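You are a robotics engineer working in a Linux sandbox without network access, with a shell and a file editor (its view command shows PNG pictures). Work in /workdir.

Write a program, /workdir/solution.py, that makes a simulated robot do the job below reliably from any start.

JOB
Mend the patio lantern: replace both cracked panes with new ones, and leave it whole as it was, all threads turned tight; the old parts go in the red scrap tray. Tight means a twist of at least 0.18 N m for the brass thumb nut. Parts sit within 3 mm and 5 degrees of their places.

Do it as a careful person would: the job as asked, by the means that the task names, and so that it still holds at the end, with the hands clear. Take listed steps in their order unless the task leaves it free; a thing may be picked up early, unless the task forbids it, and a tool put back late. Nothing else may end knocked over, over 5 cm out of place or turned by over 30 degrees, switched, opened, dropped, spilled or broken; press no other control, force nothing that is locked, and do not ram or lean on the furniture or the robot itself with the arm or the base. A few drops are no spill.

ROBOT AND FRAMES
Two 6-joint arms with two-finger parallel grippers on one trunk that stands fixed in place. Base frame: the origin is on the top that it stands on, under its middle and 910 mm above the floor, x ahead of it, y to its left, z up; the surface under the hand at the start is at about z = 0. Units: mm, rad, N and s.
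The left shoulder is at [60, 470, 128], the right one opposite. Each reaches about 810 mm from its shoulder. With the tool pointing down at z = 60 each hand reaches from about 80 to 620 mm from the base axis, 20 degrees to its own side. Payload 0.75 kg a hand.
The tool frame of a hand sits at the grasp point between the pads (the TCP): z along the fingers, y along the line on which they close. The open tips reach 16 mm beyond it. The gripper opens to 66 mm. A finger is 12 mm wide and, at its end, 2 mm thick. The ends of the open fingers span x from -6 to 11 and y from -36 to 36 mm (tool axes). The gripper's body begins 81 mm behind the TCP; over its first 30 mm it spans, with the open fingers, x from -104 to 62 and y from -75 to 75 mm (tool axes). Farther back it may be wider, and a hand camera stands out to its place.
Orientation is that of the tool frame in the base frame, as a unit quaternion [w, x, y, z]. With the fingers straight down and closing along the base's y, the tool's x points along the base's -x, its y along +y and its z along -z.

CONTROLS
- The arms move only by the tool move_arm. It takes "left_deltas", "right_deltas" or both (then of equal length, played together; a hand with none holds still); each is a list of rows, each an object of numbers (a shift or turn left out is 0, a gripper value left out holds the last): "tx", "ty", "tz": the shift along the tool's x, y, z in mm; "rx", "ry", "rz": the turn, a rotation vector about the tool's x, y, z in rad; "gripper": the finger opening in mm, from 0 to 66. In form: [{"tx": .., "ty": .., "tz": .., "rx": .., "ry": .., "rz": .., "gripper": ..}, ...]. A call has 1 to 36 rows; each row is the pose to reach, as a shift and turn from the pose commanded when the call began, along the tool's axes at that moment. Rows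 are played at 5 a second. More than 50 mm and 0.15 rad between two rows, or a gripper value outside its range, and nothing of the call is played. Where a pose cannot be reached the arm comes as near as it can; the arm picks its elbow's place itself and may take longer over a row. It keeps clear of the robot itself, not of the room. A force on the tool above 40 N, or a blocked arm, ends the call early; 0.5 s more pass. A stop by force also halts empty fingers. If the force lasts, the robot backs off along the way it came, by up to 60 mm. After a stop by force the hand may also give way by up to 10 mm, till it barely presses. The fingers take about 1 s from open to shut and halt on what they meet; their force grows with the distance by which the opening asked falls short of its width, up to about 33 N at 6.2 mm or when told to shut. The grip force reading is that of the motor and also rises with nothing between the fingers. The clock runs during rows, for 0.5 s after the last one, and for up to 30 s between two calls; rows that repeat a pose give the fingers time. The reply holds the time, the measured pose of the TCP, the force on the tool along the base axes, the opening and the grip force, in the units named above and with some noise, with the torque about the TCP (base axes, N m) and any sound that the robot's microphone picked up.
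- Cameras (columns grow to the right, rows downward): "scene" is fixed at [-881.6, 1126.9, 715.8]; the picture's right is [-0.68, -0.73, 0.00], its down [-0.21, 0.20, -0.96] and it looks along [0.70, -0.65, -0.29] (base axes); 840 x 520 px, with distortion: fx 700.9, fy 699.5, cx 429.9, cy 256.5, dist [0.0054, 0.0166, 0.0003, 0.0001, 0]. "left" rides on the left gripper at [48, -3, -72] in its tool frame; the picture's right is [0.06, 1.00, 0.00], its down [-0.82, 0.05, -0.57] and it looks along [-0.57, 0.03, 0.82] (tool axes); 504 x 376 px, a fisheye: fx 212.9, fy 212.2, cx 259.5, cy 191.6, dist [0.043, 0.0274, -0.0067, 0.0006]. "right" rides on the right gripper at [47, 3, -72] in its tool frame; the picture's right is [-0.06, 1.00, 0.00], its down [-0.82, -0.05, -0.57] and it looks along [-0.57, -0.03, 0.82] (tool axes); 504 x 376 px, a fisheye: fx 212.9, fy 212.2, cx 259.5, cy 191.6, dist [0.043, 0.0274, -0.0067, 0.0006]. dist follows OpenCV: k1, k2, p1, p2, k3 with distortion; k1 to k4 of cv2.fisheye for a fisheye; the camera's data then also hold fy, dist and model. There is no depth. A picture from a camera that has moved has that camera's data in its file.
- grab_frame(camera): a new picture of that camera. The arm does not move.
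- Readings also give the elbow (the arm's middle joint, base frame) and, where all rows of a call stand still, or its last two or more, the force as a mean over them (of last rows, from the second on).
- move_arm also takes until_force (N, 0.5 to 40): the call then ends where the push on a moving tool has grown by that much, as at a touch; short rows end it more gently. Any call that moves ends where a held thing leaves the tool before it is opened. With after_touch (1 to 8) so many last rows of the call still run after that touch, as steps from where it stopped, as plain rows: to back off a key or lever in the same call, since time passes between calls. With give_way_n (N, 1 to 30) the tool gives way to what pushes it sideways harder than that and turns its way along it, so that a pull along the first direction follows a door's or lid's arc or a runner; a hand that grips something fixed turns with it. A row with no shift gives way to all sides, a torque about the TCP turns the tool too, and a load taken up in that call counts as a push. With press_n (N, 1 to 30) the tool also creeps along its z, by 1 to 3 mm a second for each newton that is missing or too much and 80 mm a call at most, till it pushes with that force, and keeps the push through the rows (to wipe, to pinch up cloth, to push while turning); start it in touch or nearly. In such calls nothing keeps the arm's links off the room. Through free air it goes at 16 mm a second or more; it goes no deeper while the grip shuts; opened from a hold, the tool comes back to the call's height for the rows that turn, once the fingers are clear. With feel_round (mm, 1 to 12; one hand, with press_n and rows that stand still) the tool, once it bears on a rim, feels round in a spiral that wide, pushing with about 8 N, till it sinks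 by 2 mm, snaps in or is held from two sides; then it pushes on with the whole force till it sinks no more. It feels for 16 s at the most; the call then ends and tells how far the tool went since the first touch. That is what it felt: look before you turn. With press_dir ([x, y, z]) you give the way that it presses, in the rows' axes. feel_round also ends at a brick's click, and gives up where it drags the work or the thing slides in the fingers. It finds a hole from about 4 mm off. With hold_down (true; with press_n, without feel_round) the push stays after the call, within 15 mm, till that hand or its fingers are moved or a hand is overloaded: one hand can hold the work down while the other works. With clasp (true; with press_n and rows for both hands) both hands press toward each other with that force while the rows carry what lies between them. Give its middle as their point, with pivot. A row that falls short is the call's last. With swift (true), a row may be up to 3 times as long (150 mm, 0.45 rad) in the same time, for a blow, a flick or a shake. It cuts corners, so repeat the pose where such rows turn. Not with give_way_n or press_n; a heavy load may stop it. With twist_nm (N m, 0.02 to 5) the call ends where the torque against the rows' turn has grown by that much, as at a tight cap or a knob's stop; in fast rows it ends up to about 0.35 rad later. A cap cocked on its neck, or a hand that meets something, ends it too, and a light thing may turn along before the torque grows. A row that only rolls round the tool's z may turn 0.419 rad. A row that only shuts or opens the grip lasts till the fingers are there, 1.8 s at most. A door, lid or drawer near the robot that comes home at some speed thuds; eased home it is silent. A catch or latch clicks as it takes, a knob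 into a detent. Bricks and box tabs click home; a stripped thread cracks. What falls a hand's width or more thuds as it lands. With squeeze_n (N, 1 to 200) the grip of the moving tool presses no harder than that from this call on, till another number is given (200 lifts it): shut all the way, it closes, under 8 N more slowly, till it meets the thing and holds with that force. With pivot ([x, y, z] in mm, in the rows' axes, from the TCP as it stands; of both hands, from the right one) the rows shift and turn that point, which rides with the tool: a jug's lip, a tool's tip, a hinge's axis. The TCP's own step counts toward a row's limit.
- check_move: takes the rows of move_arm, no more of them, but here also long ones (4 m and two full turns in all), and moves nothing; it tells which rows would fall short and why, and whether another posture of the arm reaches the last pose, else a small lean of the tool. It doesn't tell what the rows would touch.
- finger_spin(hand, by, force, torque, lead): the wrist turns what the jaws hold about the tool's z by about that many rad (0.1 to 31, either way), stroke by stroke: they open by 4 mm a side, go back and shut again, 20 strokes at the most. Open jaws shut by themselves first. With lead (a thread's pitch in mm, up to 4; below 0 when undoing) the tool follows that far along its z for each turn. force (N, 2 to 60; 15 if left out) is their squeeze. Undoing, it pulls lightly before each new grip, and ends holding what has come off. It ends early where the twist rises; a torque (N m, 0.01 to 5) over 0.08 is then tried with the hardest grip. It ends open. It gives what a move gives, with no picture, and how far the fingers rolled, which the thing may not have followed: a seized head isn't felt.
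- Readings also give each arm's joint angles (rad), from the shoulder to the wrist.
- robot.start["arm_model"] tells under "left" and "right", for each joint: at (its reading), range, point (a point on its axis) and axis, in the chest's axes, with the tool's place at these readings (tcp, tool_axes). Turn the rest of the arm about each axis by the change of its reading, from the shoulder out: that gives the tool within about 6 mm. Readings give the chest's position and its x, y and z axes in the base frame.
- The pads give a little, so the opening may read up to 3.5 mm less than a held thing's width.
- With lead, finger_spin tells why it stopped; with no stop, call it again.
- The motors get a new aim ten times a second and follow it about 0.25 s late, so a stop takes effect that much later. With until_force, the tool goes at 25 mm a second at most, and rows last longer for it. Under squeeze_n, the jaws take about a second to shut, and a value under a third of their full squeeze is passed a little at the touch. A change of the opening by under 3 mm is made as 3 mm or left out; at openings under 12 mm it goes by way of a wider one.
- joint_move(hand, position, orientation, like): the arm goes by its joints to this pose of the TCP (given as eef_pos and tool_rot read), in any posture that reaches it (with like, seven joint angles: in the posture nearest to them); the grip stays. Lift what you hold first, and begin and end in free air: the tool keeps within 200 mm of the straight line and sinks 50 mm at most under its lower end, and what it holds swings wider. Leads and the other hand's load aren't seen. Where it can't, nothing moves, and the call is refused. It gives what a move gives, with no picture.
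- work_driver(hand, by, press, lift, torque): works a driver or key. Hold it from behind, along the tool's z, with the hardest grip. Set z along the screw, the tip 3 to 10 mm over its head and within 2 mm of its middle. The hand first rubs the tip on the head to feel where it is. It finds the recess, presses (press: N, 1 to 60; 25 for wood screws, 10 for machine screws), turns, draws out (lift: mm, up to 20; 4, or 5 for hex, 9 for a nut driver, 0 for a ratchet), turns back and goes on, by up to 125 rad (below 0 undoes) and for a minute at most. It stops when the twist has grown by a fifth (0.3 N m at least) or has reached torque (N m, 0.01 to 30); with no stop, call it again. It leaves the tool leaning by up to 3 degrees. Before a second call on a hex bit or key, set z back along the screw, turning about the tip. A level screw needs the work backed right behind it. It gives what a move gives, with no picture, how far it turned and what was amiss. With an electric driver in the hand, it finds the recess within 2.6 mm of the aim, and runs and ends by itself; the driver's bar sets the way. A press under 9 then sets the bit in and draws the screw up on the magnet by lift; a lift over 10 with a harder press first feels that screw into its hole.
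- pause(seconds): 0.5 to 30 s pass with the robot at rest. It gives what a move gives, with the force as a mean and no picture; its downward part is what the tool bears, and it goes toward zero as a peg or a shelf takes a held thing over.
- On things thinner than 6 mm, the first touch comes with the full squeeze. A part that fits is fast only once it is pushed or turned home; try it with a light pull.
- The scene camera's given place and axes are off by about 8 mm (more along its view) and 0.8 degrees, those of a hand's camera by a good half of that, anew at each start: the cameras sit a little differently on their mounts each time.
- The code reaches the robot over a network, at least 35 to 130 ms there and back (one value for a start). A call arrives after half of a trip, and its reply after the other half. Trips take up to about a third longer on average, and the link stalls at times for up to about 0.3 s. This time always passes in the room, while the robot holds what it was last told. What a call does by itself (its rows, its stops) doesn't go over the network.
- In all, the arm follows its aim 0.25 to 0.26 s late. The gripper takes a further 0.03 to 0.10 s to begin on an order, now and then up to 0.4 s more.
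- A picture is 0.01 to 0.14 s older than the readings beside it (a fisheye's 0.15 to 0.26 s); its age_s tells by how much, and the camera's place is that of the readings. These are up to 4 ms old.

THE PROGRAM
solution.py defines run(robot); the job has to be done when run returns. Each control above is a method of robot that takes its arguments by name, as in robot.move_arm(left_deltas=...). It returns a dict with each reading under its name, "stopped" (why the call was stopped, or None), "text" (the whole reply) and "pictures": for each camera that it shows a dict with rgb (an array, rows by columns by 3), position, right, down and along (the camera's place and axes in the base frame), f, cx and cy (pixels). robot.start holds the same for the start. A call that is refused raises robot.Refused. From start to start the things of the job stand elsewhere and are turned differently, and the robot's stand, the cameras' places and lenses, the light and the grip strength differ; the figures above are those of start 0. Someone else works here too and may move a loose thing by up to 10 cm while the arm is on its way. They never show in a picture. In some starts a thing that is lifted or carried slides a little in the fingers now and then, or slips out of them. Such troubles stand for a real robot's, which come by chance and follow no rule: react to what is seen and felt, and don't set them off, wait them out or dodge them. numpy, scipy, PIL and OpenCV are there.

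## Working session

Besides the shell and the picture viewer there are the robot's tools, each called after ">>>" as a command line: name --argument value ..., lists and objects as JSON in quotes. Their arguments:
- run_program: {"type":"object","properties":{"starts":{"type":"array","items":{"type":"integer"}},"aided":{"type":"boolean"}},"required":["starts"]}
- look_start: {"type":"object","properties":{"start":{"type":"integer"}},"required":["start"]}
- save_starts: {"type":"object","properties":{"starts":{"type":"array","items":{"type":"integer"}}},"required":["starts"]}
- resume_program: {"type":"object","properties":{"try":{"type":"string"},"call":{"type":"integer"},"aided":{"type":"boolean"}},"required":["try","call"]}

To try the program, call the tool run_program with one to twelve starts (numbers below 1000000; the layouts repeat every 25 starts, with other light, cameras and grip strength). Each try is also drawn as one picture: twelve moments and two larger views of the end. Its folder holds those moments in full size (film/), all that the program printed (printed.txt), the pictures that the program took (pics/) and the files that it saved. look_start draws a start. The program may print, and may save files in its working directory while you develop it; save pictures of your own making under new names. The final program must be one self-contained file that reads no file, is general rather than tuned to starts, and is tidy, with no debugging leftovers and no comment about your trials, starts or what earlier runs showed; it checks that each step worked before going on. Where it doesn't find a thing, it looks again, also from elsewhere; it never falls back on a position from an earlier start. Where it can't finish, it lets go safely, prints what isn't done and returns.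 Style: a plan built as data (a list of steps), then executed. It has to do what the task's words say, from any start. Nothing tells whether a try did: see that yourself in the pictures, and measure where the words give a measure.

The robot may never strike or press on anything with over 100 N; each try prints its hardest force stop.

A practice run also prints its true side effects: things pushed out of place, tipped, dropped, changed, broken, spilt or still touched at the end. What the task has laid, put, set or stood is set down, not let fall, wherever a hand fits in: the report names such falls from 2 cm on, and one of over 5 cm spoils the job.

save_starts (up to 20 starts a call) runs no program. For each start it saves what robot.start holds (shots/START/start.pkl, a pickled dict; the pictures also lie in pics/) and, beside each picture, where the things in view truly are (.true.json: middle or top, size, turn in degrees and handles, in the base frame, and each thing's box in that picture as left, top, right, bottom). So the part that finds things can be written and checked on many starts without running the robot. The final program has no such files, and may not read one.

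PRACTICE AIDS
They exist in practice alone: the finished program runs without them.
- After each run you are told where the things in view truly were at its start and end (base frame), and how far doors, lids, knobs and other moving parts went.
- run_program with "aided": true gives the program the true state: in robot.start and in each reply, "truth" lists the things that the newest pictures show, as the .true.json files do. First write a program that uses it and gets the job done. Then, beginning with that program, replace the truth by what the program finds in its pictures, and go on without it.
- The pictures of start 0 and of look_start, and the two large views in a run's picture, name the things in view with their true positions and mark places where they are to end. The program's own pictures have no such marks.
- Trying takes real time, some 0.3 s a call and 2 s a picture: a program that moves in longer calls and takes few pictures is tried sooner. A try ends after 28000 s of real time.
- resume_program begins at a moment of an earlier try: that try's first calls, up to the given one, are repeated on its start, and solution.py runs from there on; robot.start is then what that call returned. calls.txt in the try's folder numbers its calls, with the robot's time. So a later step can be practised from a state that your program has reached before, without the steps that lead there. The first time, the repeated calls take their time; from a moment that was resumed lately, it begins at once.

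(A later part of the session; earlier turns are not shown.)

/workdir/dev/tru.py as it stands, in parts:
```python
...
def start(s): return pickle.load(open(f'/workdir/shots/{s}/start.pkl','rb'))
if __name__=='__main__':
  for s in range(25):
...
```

>>> run_program --starts '[6]' --aided true

```text
start 6: the program ran to its end; ended at 11 s after 12 calls; force stops 0; side effects: none; picture: runs/003_start6/film.png
truly, at the start (base frame, mm): patio lantern middle [159.0, -72.0, 85.0], turned -4.0 degrees; lantern pane middle [233.0, -310.0, 65.0], turned 92.0 degrees; lantern pane middle [180.0, -313.0, 65.0], turned 92.0 degrees; lantern pane middle [162.0, -22.0, 85.0], turned -4.0 degrees; lantern pane middle [109.0, -68.0, 85.0], turned 86.0 degrees; lantern frame middle [159.0, -72.0, 148.0], turned -4.0 degrees; lantern roof middle [159.0, -72.0, 189.0], turned -4.0 degrees; brass thumb nut middle [103.0, -120.0, 165.0], turned -4.0 degrees; brass thumb nut middle [215.0, -23.0, 165.0], turned -4.0 degrees; cracked pane middle [155.0, -122.0, 85.0], turned -4.0 degrees; cracked pane middle [209.0, -75.0, 85.0], turned 86.0 degrees; scrap tray top [206.0, 174.0, 4.0], turned 117.0 degrees; pane block middle [207.0, -312.0, 17.0], turned 92.0 degrees; red scrap tray middle [206.0, 174.0, 15.0], turned 117.0 degrees
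truly, at the end (base frame, mm): patio lantern middle [159.0, -72.0, 85.0], turned -4.0 degrees; lantern pane middle [233.0, -310.0, 65.0], turned 92.0 degrees; lantern pane middle [180.0, -313.0, 65.0], turned 92.0 degrees; lantern pane middle [162.0, -22.0, 85.0], turned -4.0 degrees; lantern pane middle [109.0, -68.0, 85.0], turned 86.0 degrees; lantern frame middle [159.0, -72.0, 148.0], turned -4.0 degrees; lantern roof middle [159.0, -72.0, 189.0], turned -4.0 degrees; brass thumb nut middle [103.0, -120.0, 165.0], turned -4.0 degrees; brass thumb nut middle [215.0, -23.0, 165.0], turned -4.0 degrees; cracked pane middle [155.0, -122.0, 85.0], turned -4.0 degrees; cracked pane middle [209.0, -75.0, 85.0], turned 86.0 degrees; scrap tray top [206.0, 174.0, 4.0], turned 117.0 degrees; pane block middle [207.0, -312.0, 17.0], turned 92.0 degrees; red scrap tray middle [206.0, 174.0, 15.0], turned 117.0 degrees; leaflet middle [-206.0, -60.0, 133.0], turned 76.0 degrees
rce: 0.0
left_joint angles: [0.002, -0.337, 0.0, 1.585, -0.003, 1.899, -0.003]
left_elbow: [17.1, 469.9, 431.0]
right_eef_pos: [188.4, -169.9, 236.4]
right_tool_rot: [-0.007, -0.566, 0.825, -0.008]
right_contact_force: [1.1, 5.4, 1.2]
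right_mean force: [1.66, 4.63, 2.39]
right_torque: [-0.08, 0.04, -0.04]
right_opening: 0.0
right_gripper_force: 25.8
right_joint angles: [1.171, -0.096, 0.0, 1.655, -0.007, 1.604, -0.033]
right_elbow: [72.1, -441.9, 431.8]
right joints allow a turn about the tool's z of: [2.967, -2.967]
chest position: [-0.0, -0.0, 128.1]
chest axes: [[1.0, 0.0, 0.0], [0.0, 1.0, 0.0], [0.0, 0.0, 1.0]]
taken
dict_keys(['stopped', 'text', 'taken', 'truth', 'pictures'])
GO [ 219. -172.  200.] [-0.08074176756011418, 0.8320221727004068, -0.5342352933845698, -0.12574785250041243] 0.5281491279602051 []
t: 9.4
left_eef_pos: [300.4, 469.9, 326.0]
left_tool_rot: [-0.003, 0.002, 1.0, 0.001]
left_contact_force: [0.3, -0.1, 1.1]
left_torque: [-0.03, 0.01, 0.01]
left_opening: 66.0
left_gripper_force: 0.0
left_joint angles: [0.002, -0.337, 0.0, 1.585, -0.003, 1.899, -0.003]
left_elbow: [17.1, 469.9, 431.0]
right_eef_pos: [218.9, -171.8, 198.9]
right_tool_rot: [-0.075, 0.833, -0.534, -0.122]
right_contact_force: [1.1, 3.3, 2.7]
right_torque: [-0.1, 0.03, 0.02]
right_opening: 65.8
right_gripper_force: 0.0
right_joint angles: [0.932, -0.161, 0.0, 1.876, 0.264, 1.299, -1.126]
right_elbow: [67.1, -460.8, 434.1]
right joints allow a turn about the tool's z of: [4.189, -1.92]
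chest position: [-0.0, -0.0, 128.1]
chest axes: [[1.0, 0.0, 0.0], [0.0, 1.0, 0.0], [0.0, 0.0, 1.0]]
taken
dict_keys(['stopped', 'text', 'taken', 'truth', 'pictures'])
t: 11.0
left_eef_pos: [300.4, 469.9, 325.9]
left_tool_rot: [-0.003, 0.002, 1.0, 0.002]
left_contact_force: [1.2, 0.6, 0.9]
left_mean force: [0.81, 0.06, 0.82]
left_torque: [0.02, 0.02, 0.0]
left_opening: 66.0
left_gripper_force: 0.1
left_joint angles: [0.002, -0.337, 0.0, 1.587, -0.003, 1.899, -0.003]
left_elbow: [17.1, 469.9, 431.0]
right_eef_pos: [218.9, -171.8, 198.7]
right_tool_rot: [-0.076, 0.833, -0.534, -0.124]
right_contact_force: [1.5, 1.9, 1.5]
right_mean force: [1.86, 2.56, 1.74]
right_torque: [-0.13, 0.01, 0.04]
right_opening: 65.8
right_gripper_force: 0.1
right_joint angles: [0.93, -0.161, 0.0, 1.878, 0.267, 1.297, -1.127]
right_elbow: [66.1, -460.9, 434.3]
chest position: [-0.0, -0.0, 128.1]
chest axes: [[1.0, 0.0, 0.0], [0.0, 1.0, 0.0], [0.0, 0.0, 1.0]]
dict_keys(['stopped', 'text', 'taken', 'truth', 'pictures'])
```

```bash
cd /workdir; ls -R runs/003_start6; cat runs/003_start6/calls.txt | cut -c1-200; head -c 4500 runs/003_start6/printed.txt; ls
```

```text
runs/003_start6:
calls.txt
film
film.png
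log.pkl
pics
printed.txt
solution.py

runs/003_start6/film:
00_0s.png
01_0s.png
02_6s.png
03_6s.png
04_6s.png
05_11s.png
06_11s.png
07_11s.png
08_11s.png
09_11s.png
10_11s.png
11_11s.png

runs/003_start6/pics:
000_left.json
000_left.png
000_right.json
000_right.png
000_scene.json
000_scene.png
002_right.json
002_right.png
004_right.json
004_right.png
007_right.json
007_right.png
009_right.json
009_right.png
011_right.json
011_right.png
014_scene.json
014_scene.png
1 2.5 s move_arm
2 2.5 s grab_frame
3 4.5 s move_arm
4 4.5 s grab_frame
5 5.9 s move_arm
6 6.0 s grab_frame
7 7.1 s move_arm
8 7.2 s grab_frame
9 9.4 s move_arm
10 9.4 s grab_frame
11 11.0 s pause
12 11.1 s grab_frame
['Refused', 'start']
dict_keys(['stopped', 'text', 't', 'left_eef_pos', 'left_tool_rot', 'left_contact_force', 'left_torque', 'left_opening', 'left_gripper_force', 'left_joint angles', 'left_elbow', 'right_eef_pos', 'right_tool_rot', 'right_contact_force', 'right_torque', 'right_opening', 'right_gripper_force', 'right_joint angles', 'right_elbow', 'chest position', 'chest axes', 'truth', 'pictures', 'arm_model'])
[{'name': 'patio lantern', 'centre': [159.0, -72.0, 85.0], 'size': [140.0, 140.0, 170.0], 'yaw': -4.0, 'tilt': 0, 'foot_top_z': [0.0, 170.0]}, {'name': 'lantern pane', 'centre': [233.0, -310.0, 65.0], 'size': [93.0, 3.0, 113.0], 'yaw': 92.0, 'tilt': 2, 'foot_top_z': [8.0, 121.0]}, {'name': 'lantern pane', 'centre': [180.0, -313.0, 65.0], 'size': [93.0, 3.0, 113.0], 'yaw': 92.0, 'tilt': 2, 'foot_top_z': [8.0, 121.0]}, {'name': 'lantern pane', 'centre': [162.0, -22.0, 85.0], 'size': [93.0, 3.0, 113.0], 'yaw': -4.0, 'tilt': 0, 'foot_top_z': [28.0, 141.0]}, {'name': 'lantern pane', 'centre': [109.0, -68.0, 85.0], 'size': [93.0, 3.0, 113.0], 'yaw': 86.0, 'tilt': 0, 'foot_top_z': [28.0, 141.0]},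 {'name': 'lantern frame', 'centre': [159.0, -72.0, 148.0], 'size': [128.0, 128.0, 10.0], 'yaw': -4.0, 'tilt': 0, 'foot_top_z': [143.0, 153.0]}, {'name': 'lantern roof', 'centre': [159.0, -72.0, 189.0], 'size': [148.0, 148.0, 72.0], 'yaw': -4.0, 'tilt': 0, 'foot_top_z': [153.0, 225.0]}, {'name': 'brass thumb nut', 'centre': [103.0, -120.0, 165.0], 'size': [26.0, 26.0, 17.0], 'yaw': -4.0, 'tilt': 0, 'foot_top_z': [157.0, 174.0]}, {'name': 'brass thumb nut', 'centre': [215.0, -23.0, 165.0], 'size': [26.0, 26.0, 17.0], 'yaw': -4.0, 'tilt': 0, 'foot_top_z': [157.0, 174.0]}, {'name': 'cracked pane', 'centre': [155.0, -122.0, 85.0], 'size': [93.0, 3.0, 113.0], 'yaw': -4.0, 'tilt': 0, 'foot_top_z': [28.0, 141.0]}, {'name': 'cracked pane', 'centre': [209.0, -75.0, 85.0], 'size': [93.0, 3.0, 113.0], 'yaw': 86.0, 'tilt': 0, 'foot_top_z': [28.0, 141.0]}, {'name': 'scrap tray', 'top': [206.0, 174.0, 4.0], 'size': [234.0, 164.0], 'yaw': 117.0}, {'name': 'pane block', 'centre': [207.0, -312.0, 17.0], 'size': [120.0, 110.0, 34.0], 'yaw': 92.0, 'tilt': 0, 'foot_top_z': [0.0, 34.0]}, {'name': 'red scrap tray', 'centre': [206.0, 174.0, 15.0], 'size': [240.0, 170.0, 30.0], 'yaw': 117.0, 'tilt': 0, 'foot_top_z': [0.0, 30.0]}]
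GO [159. -72. 330.] [0.0, 0.0, 1.0, 0.0] 0.6609442234039307 []
t: 2.5
left_eef_pos: [300.3, 469.9, 326.0]
left_tool_rot: [-0.003, 0.002, 1.0, 0.001]
left_contact_force: [-0.8, 0.7, -1.3]
left_torque: [-0.01, 0.05, -0.01]
left_opening: 66.0
left_gripper_force: 0.0
left_joint angles: [0.002, -0.337, 0.0, 1.587, -0.002, 1.901, -0.003]
left_elbow: [17.1, 469.9, 431.0]
right_eef_pos: [159.7, -73.7, 328.8]
right_tool_rot: [0.003, 0.0, 1.0, -0.003]
right_contact_force: [-1.5, -6.6, -6.1]
right_torque: [0.08, 0.0, 0.02]
right_opening: 66.0
right_gripper_force: 0.0
right_joint angles: [1.326, 0.271, 0.0, 0.862, -0.005, 2.012, 1.325]
right_elbow: [93.1, -337.0, 400.9]
right joints allow a turn about the tool's z of: [1.571, -4.363]
chest position: [-0.0, -0.0, 128.1]
chest axes: [[1.0, 0.0, 0.0], [0.0, 1.0, 0.0], [0.0, 0.0, 1.0]]
taken
dict_keys(['stopped', 'text', 'taken', 'truth', 'pictures'])
GO [ 189. -172.  290.] [0.0, -0.3894183423086505, 0.9210609940028851, 0.0] 0.5129356384277344 []
t: 4.5
left_eef_pos: [300.4, 469.9, 326.0]
left_tool_rot: [-0.003, 0.002, 1.0, 0.001]
left_contact_force: [-1.1, -0.2, -0.5]
left_torque: [0.01, 0.05, -0.03]
left_opening: 66.0
left_gripper_force: 0.0
left_joint angles: [0.002, -0.337, 0.0, 1.585, -0.002, 1.899, -0.003]
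left_elbow: [17.1, 469.9, 431.0]
right_eef_pos: [186.8, -168.6, 287.7]
right_tool_rot: [-0.004, -0.389, 0.921, -0.009]
right_contact_force: [1.8, 5.2, 3.9]
right_torque: [-0.08, 0.03, -0.01]
right_opening: 66.0
right_gripper_force: 0.1
right_joint angles: [1.178, -0.079, 0.0, 1.461, -0.007, 1.777, 0.375]
right_elbow: [73.9, -436.8, 432.0]
right joints allow a turn about the tool's z of: [2.618, -3.316]
chest position: [-0.0, -0.0, 128.1]
chest axes: [[1.0, 0.0, 0.0], [0.0, 1.0, 0.0], [0.0, 0.0, 1.0]]
taken
dict_keys(['stopped', 'text', 'taken', 'truth', 'pictures'])
GO [ 189. -172.  240.] [0.0, -0.5646424733950354, 0.8253356149096783, 0.0] 0.34905481338500977 []
t: 5.9
left_eef_pos: [300.4, 469.9, 326.0]
left_tool_rot: [-0.003, 0.002, 1.0, 0.001]
left_contact_force: [-0.1, 0.0, -0.4]
left_torque: [-0.05, 0.02, 0.0]
left_opening: 66.0
left_gripper_force: 0.1
left_joint angles: [0.dev
pics
runs
shots
solution.py
start0
```

```bash
cd /workdir; cat > dev/mont.py <<'E'
import sys,cv2,numpy as np,os
def mont(files,out,cols=3,scale=1.3):
    ims=[]
    for f in files:
        im=cv2.imread(f) if isinstance(f,str) else f
        im=cv2.resize(im,(int(504*scale),int(376*scale)),interpolation=cv2.INTER_CUBIC if im.shape[1]<504*scale else cv2.INTER_AREA)
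        if isinstance(f,str): cv2.putText(im,os.path.basename(f)[:-4],(4,16),0,0.55,(0,255,255),2)
        ims.append(im)
    while len(ims)%cols: ims.append(ims[0]*0)
    cv2.imwrite(out,np.vstack([np.hstack(ims[i:i+cols]) for i in range(0,len(ims),cols)]))
if __name__=='__main__':
    mont(sys.argv[3:],'/workdir/dev/m.png',int(sys.argv[1]),float(sys.argv[2]))
E
python3 dev/mont.py 3 1.3 runs/003_start6/pics/*right.png
```

```text
(no output)
```

View /workdir/dev/m.png

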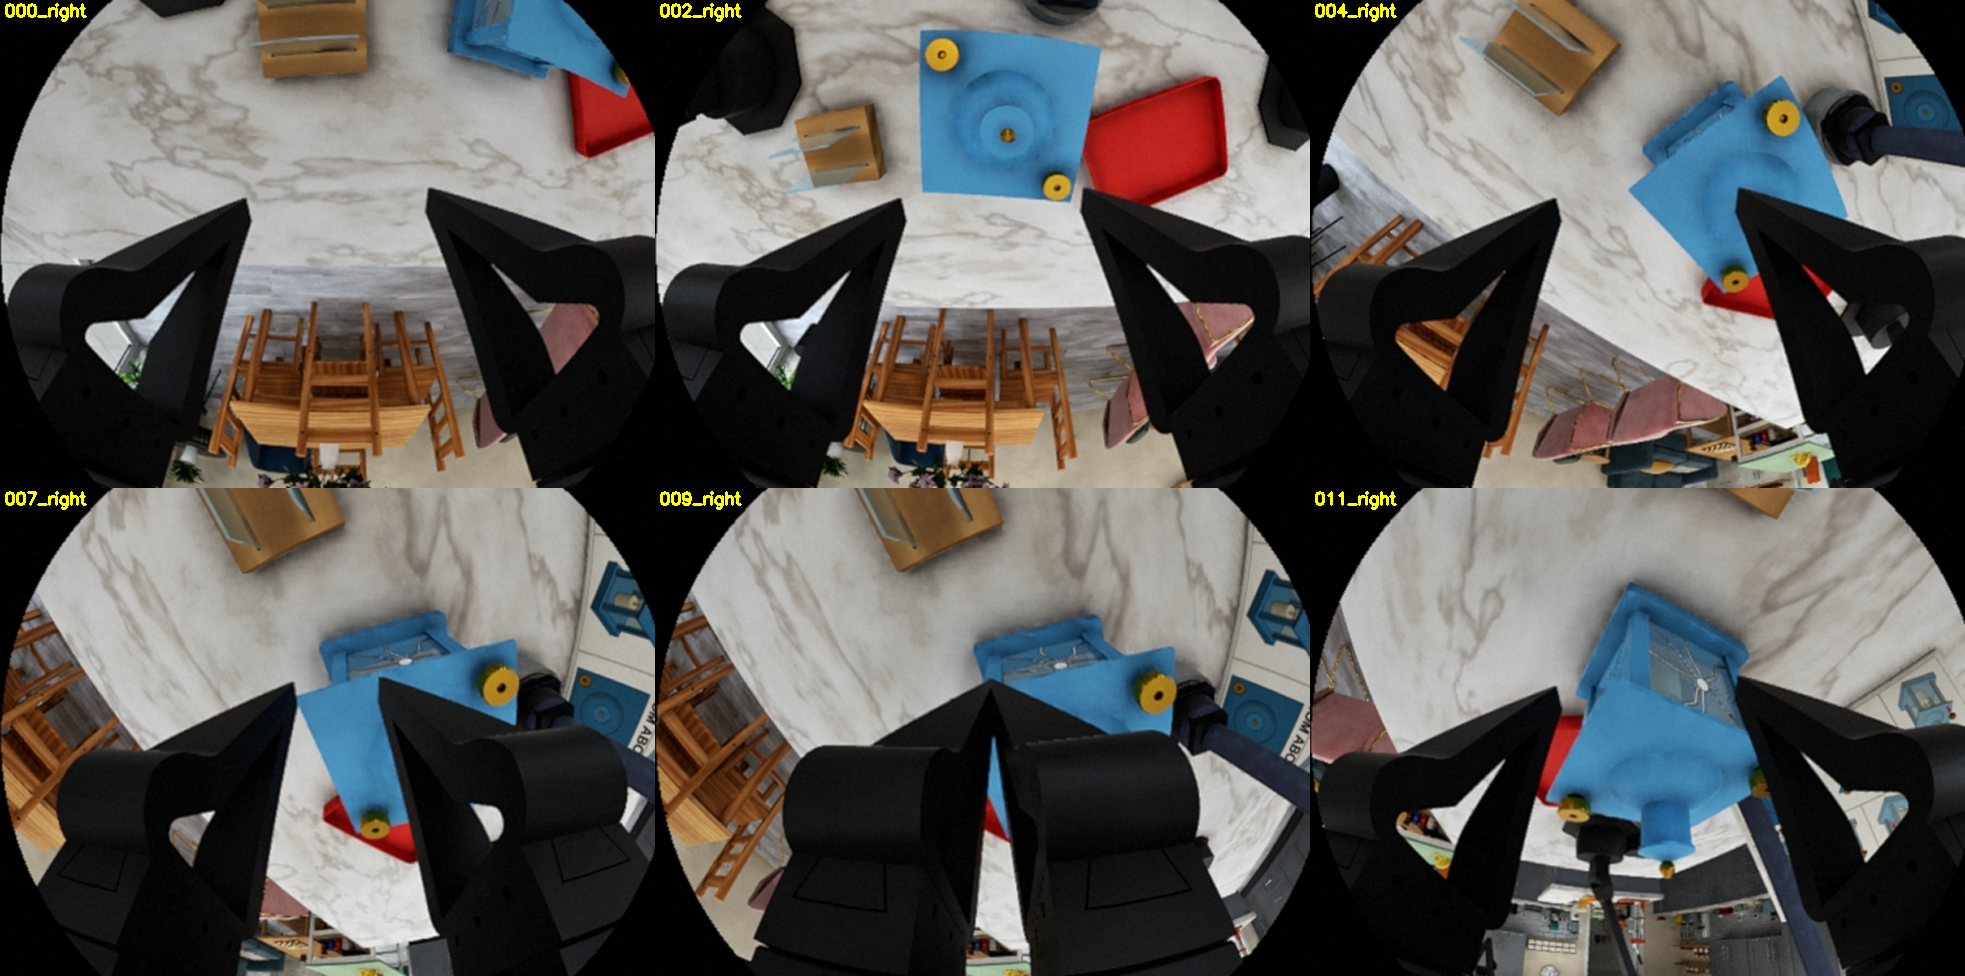

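```bash
cd /workdir; python3 -c "
import cv2,numpy as np
a=cv2.imread('runs/003_start6/pics/002_right.png')[10:180,185:365]; b=cv2.imread('runs/003_start6/pics/007_right.png')[70:240,235:415]
cv2.imwrite('dev/z1.png',np.hstack([cv2.resize(x,None,fx=5.5,fy=5.5,interpolation=cv2.INTER_NEAREST) for x in (a,b)]))
print(cv2.imread('runs/003_start6/pics/002_right.png')[80,198:212,::-1])
"
```

```text
[[178 176 172]
 [177 174 170]
 [176 175 171]
 [176 177 175]
 [169 177 181]
 [134 159 175]
 [ 89 135 164]
 [ 70 132 169]
 [ 67 135 176]
 [ 67 135 177]
 [ 67 136 179]
 [ 65 134 178]
 [ 68 136 179]
 [ 67 137 178]]
```

View /workdir/dev/z1.png

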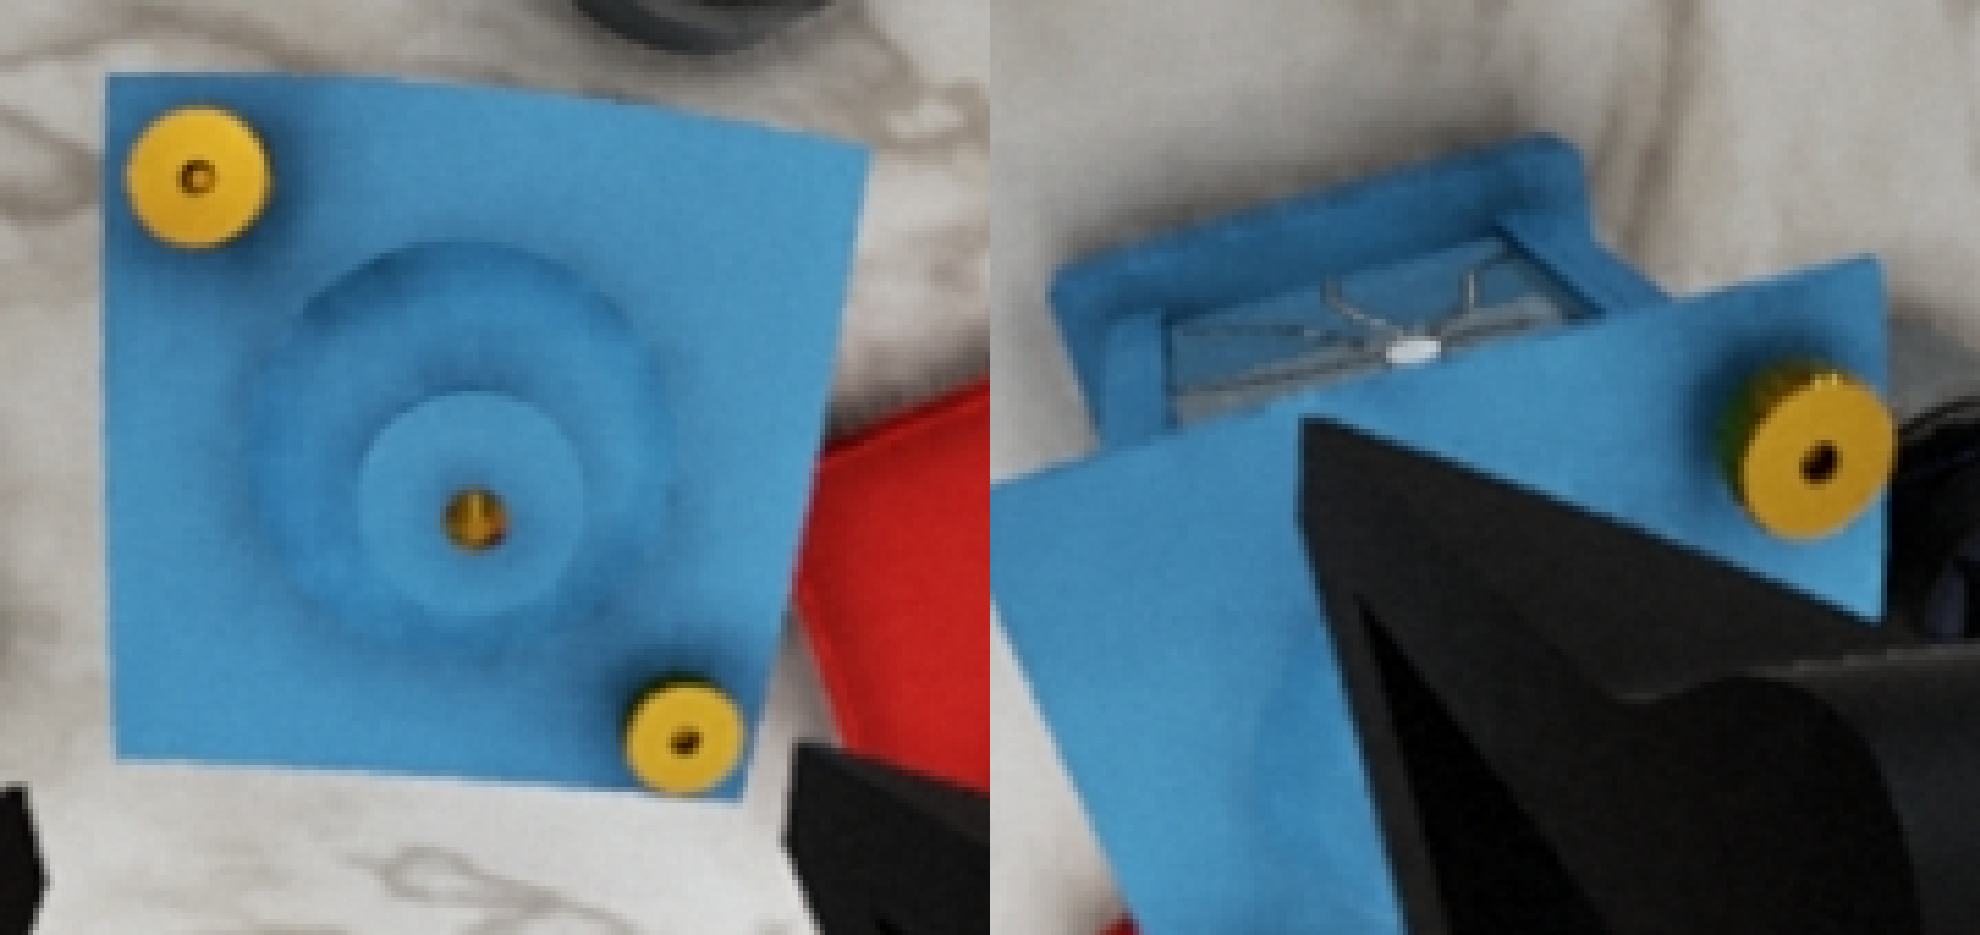

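```bash
cd /workdir; mkdir -p src; cat > src/a_geometry.py <<'E'
import numpy as np
import cv2
from scipy import ndimage
from scipy.spatial.transform import Rotation

# ---------------------------------------------------------------- geometry

X, Y, Z = np.eye(3)
DEG = np.pi / 180


def unit(v):
    v = np.asarray(v, float)
    return v / np.maximum(np.linalg.norm(v, axis=-1, keepdims=True), 1e-12)


def wrap(angle, period=2 * np.pi):
    return (angle + period / 2) % period - period / 2


def pose(at=(0, 0, 0), turn=(0, 0, 0)):
    """A 4 x 4 pose from a position and a rotation vector or matrix."""
    turn = np.asarray(turn, float)
    T = np.eye(4)
    T[:3, :3] = turn if turn.ndim == 2 else Rotation.from_rotvec(turn).as_matrix()
    T[:3, 3] = at
    return T


def shift(x=0.0, y=0.0, z=0.0):
    return pose((x, y, z))


def about(axis, angle):
    return pose(turn=np.asarray(axis) * angle)


def inv(T):
    return pose(-T[:3, :3].T @ T[:3, 3], T[:3, :3].T)


def carry(T, points):
    return np.asarray(points, float) @ T[:3, :3].T + T[:3, 3]


def rotvec(T):
    return Rotation.from_matrix(T[:3, :3]).as_rotvec()


def twist(T):
    return np.r_[T[:3, 3], rotvec(T)]


def untwist(v):
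    return pose(v[:3], v[3:])


def yaw_of(T):
    return np.arctan2(T[1, 0] - T[0, 1], T[0, 0] + T[1, 1])


def tilt_of(T):
    return np.arccos(np.clip(T[2, 2], -1, 1))


def flat(x, y, z, yaw):
    return pose((x, y, z), Z * yaw)


DOWN = about(Y, np.pi)

# -------------------------------------------------------------- kinematics

SIDE = {"left": -1, "right": 1}
UPPER_ARM, ELBOW_OFFSET, FOREARM, HAND = 305.9, 0.196, 300.0, 200.0


def shoulder(side):
    return np.array([60.0, -470.0 * SIDE[side], 128.0])


def links(side, q):
    """The frames after each joint; the last one is the tool."""
    frames = [pose(shoulder(side), Z * q[0])]
    frames.append(frames[-1] @ about(Y, q[1]))
    elbow = UPPER_ARM * np.array([np.sin(ELBOW_OFFSET), 0, np.cos(ELBOW_OFFSET)])
    frames.append(frames[-1] @ pose(elbow, Y * q[2]))
    frames.append(frames[-1] @ about(Z, q[3]))
    frames.append(frames[-1] @ pose(Z * FOREARM, Y * q[4]))
    frames.append(frames[-1] @ pose(Z * HAND, Z * q[5]))
    return frames


def forward(side, q):
    return links(side, q)[-1]


def backward(side, T):
    """Joint angles for a tool pose (elbow up, wrist bent down), or None out of reach."""
    wrist = T[:3, 3] - HAND * T[:3, 2] - shoulder(side)
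    span = np.linalg.norm(wrist)
    bend = (span ** 2 - UPPER_ARM ** 2 - FOREARM ** 2) / (2 * UPPER_ARM * FOREARM)
    if abs(bend) >= 1:
        return None
    bend = np.arccos(bend)
    waist = np.arctan2(wrist[1], wrist[0])
    upper = (np.arctan2(np.hypot(*wrist[:2]), wrist[2])
             - np.arctan2(FOREARM * np.sin(bend), UPPER_ARM + FOREARM * np.cos(bend)))
    R = (about(Z, waist) @ about(Y, upper + bend))[:3, :3].T @ T[:3, :3]
    return np.array([waist, upper - ELBOW_OFFSET, bend + ELBOW_OFFSET, np.arctan2(R[1, 2], R[0, 2]),
                     np.arccos(np.clip(R[2, 2], -1, 1)), np.arctan2(R[2, 1], -R[2, 0])])


def read_joints(side, reply):
    q = np.delete(np.array(reply[side + "_joint angles"], float), 2)
    return q * [SIDE[side], 1, 1, SIDE[side], 1, SIDE[side]]


def read_pose(side, reply):
    w, x, y, z = reply[side + "_tool_rot"]
    return pose(reply[side + "_eef_pos"], Rotation.from_quat([x, y, z, w]).as_matrix())

E
python3 - <<'E'
exec(open('src/a_geometry.py').read())
import pickle
np.set_printoptions(precision=4,suppress=True,linewidth=150)
for s in (0,3,8,17):
  d=pickle.load(open(f'shots/{s}/start.pkl','rb'))
  for side in SIDE:
    q=read_joints(side,d); T=read_pose(side,d)
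    print(twist(inv(forward(side,q))@T), backward(side,T)-q)
    p=d['pictures'][side]; C=pose(p['position'],np.c_[p['right'],p['down'],p['along']]); print('   cam',twist(inv(T)@C))
E
```

```text
[-0.36    0.3324 -0.187   0.0007 -0.0014 -0.002 ] [ 0.001  -0.0009  0.0005  0.0006 -0.001  -0.0008]
   cam [ 47.6306  -2.6258 -71.6388  -0.4898  -0.4609   1.4622]
[-0.1994 -0.2645 -0.691   0.0001 -0.0017 -0.0001] [-0.      0.0003 -0.0031 -0.0016  0.002  -0.0009]
   cam [ 46.8231   2.8775 -71.4522  -0.4698  -0.4986   1.5761]
[-0.2985 -0.0739 -0.1219 -0.0004 -0.0015 -0.001 ] [-0.0004  0.0004 -0.0008  0.0012 -0.0006 -0.0011]
   cam [ 47.3294  -2.4706 -71.4334  -0.4904  -0.4596   1.4612]
[ 0.0446 -0.0036 -0.4783  0.0001 -0.0014 -0.0016] [ 0.0001 -0.0005 -0.0013 -0.0001  0.0004 -0.0016]
   cam [ 46.6176   2.0353 -71.4255  -0.4708  -0.4974   1.5768]
[-0.5618  0.2236 -0.3678 -0.0001 -0.0014 -0.0004] [ 0.0008  0.0013 -0.0024  0.0001 -0.0003  0.0005]
   cam [ 47.7238  -3.0517 -71.5211  -0.4895  -0.4613   1.4597]
[ 0.1008 -0.4222 -0.5735  0.0007 -0.0009  0.0027] [-0.0003 -0.0003 -0.0019 -0.0012  0.0019  0.0018]
   cam [ 48.4427   3.0718 -71.323   -0.4696  -0.4972   1.5743]
[ 0.1496  0.0065 -0.4276  0.0001 -0.0007  0.0002] [-0.0005  0.0001 -0.0017  0.0006  0.0011 -0.0001]
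   cam [ 47.3152  -3.2167 -71.3446  -0.4904  -0.4638   1.4582]
[ 0.1072 -0.264  -0.6004  0.0002  0.0002  0.002 ] [-0.0002  0.0001 -0.0024  0.0001  0.0025  0.0019]
   cam [ 48.6282   3.0863 -71.2439  -0.4708  -0.5009   1.5736]
```

```bash
cd /workdir; cat > dev/exp_common.py <<'E'
import pickle
np.set_printoptions(precision=3,suppress=True,linewidth=170)
class Log:
    def __init__(s,robot): s.r=robot; s.calls=[]; s.start=robot.start; s.Refused=robot.Refused; s.calls.append(('start',{},robot.start))
    def __getattr__(s,n):
        def f(**k):
            r=getattr(s.r,n)(**k); s.calls.append((n,k,r)); return r
        return f
    def save(s): pickle.dump(s.calls,open('log.pkl','wb'))
def tool_at(p,yaw,pitch=0,roll=0): return flat(*p,yaw)@DOWN@about(Y,pitch)@about(X,roll)
def rows_of(T0,Ts,g=None):
    rows=[dict(zip(['tx','ty','tz','rx','ry','rz'],map(float,twist(inv(T0)@T)))) for T in Ts]
    if g is not None:
        for r in rows: r['gripper']=g
    return rows
class A:
    def __init__(s,robot,side):
        s.r=robot; s.side=side; s.cmd=read_pose(side,robot.start); s.last=robot.start; s.hist=[]
    @property
    def T(s): return read_pose(s.side,s.last)
    def go(s,T,g=None,step=35,hold=0,**k):
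        q0=backward(s.side,s.cmd); q1=backward(s.side,T)
        d=twist(inv(s.cmd)@T)
        if q0 is not None and q1 is not None and np.linalg.norm(d[3:])>0.5:
            n=int(max(np.linalg.norm(d[:3])/step,np.abs(q1-q0).sum()/0.13))+1
            Ts=[]
            for i in range(1,n+1):
                M=forward(s.side,q0+(q1-q0)*i/n); M[:3,3]=s.cmd[:3,3]+(T[:3,3]-s.cmd[:3,3])*i/n; Ts.append(M)
        else:
            n=int(max(np.linalg.norm(d[:3])/step,np.linalg.norm(d[3:])/0.13))+1
            Ts=[s.cmd@untwist(d*(i+1)/n) for i in range(n)]
        Ts+=[Ts[-1]]*hold
        while Ts:
            part,Ts=Ts[:20],Ts[20:]
            s.last=s.r.move_arm(**{s.side+'_deltas':rows_of(s.cmd,part,g)},**k); s.cmd=part[-1]
            if s.last['stopped']: print('STOP',s.last['stopped']); print(s.last['text']); break
        s.last['cmd_'+s.side]=s.cmd.copy()
        return s.last
    def look(s,cam=None):
        s.last=s.r.pause(seconds=0.5)
        return s.r.grab_frame(camera=cam or s.side)
def true_thing(robot,name):
    x=[t for t in robot.start['truth'] if t['name']==name]
    return [flat(t['centre'][0],t['centre'][1],0,t['yaw']*DEG) for t in x]
E
cat > dev/exp1.py <<'E'
def run(robot):
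    robot=Log(robot); rng=np.random.default_rng(1)
    L=true_thing(robot,'patio lantern')[0]; c=L[:3,3]
    arms={s:A(robot,s) for s in SIDE}
    park={s:tool_at((300,-470*SIDE[s],326),0) for s in SIDE}
    for s in SIDE: arms[s].go(park[s])
    for side in SIDE:
        a=arms[side]; sh=shoulder(side); az=np.arctan2(*(c-sh)[1::-1])
        # fingers over plain table
        a.go(tool_at((430,-380*SIDE[side],120),0.3*SIDE[side],0.35))
        for g in (66,50,35,20,10,0):
            a.go(a.cmd,g,hold=3); a.look()
        a.go(park[side],66)
        n=0
        while n<16:
            yaw=az+rng.uniform(-2.6,2.6) if n%2 else az+rng.uniform(-1,1); pitch=rng.uniform(-0.3,0.5); roll=rng.uniform(-.25,.25)
            R=tool_at((0,0,0),yaw,pitch,roll)
            aim=R[:3,:3]@unit([-0.12,0,1]); dist=rng.uniform(170,260)
            cam=c+[0,0,157]-aim*dist; p=cam-R[:3,:3]@np.array([48,0,-72.])
            T=pose(p,R[:3,:3]); q=backward(side,T)
            if q is None or q[2]<0.55 or q[4]>2.1 or p[2]<262 or abs(q[5])>2.8: continue
            a.go(T); a.look(); n+=1
        if side=='right':
            T0=tool_at((260,-150,290),az)
            a.go(T0)
            for ax in range(3):
                for k in list(range(1,9))+list(range(7,-5,-1))+[-3,-2,-1,0]:
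                    T=T0.copy(); T[ax,3]+=k*1.0; a.go(T)
                    print(ax,k,(a.T[:3,3]-T0[:3,3]),(read_joints(side,a.last)-backward(side,T))*1000,a.last[side+'_contact_force'])
        a.go(park[side])
    robot.save()
E
cat src/a_geometry.py dev/exp_common.py dev/exp1.py > solution.py
```

```text
(no output)
```

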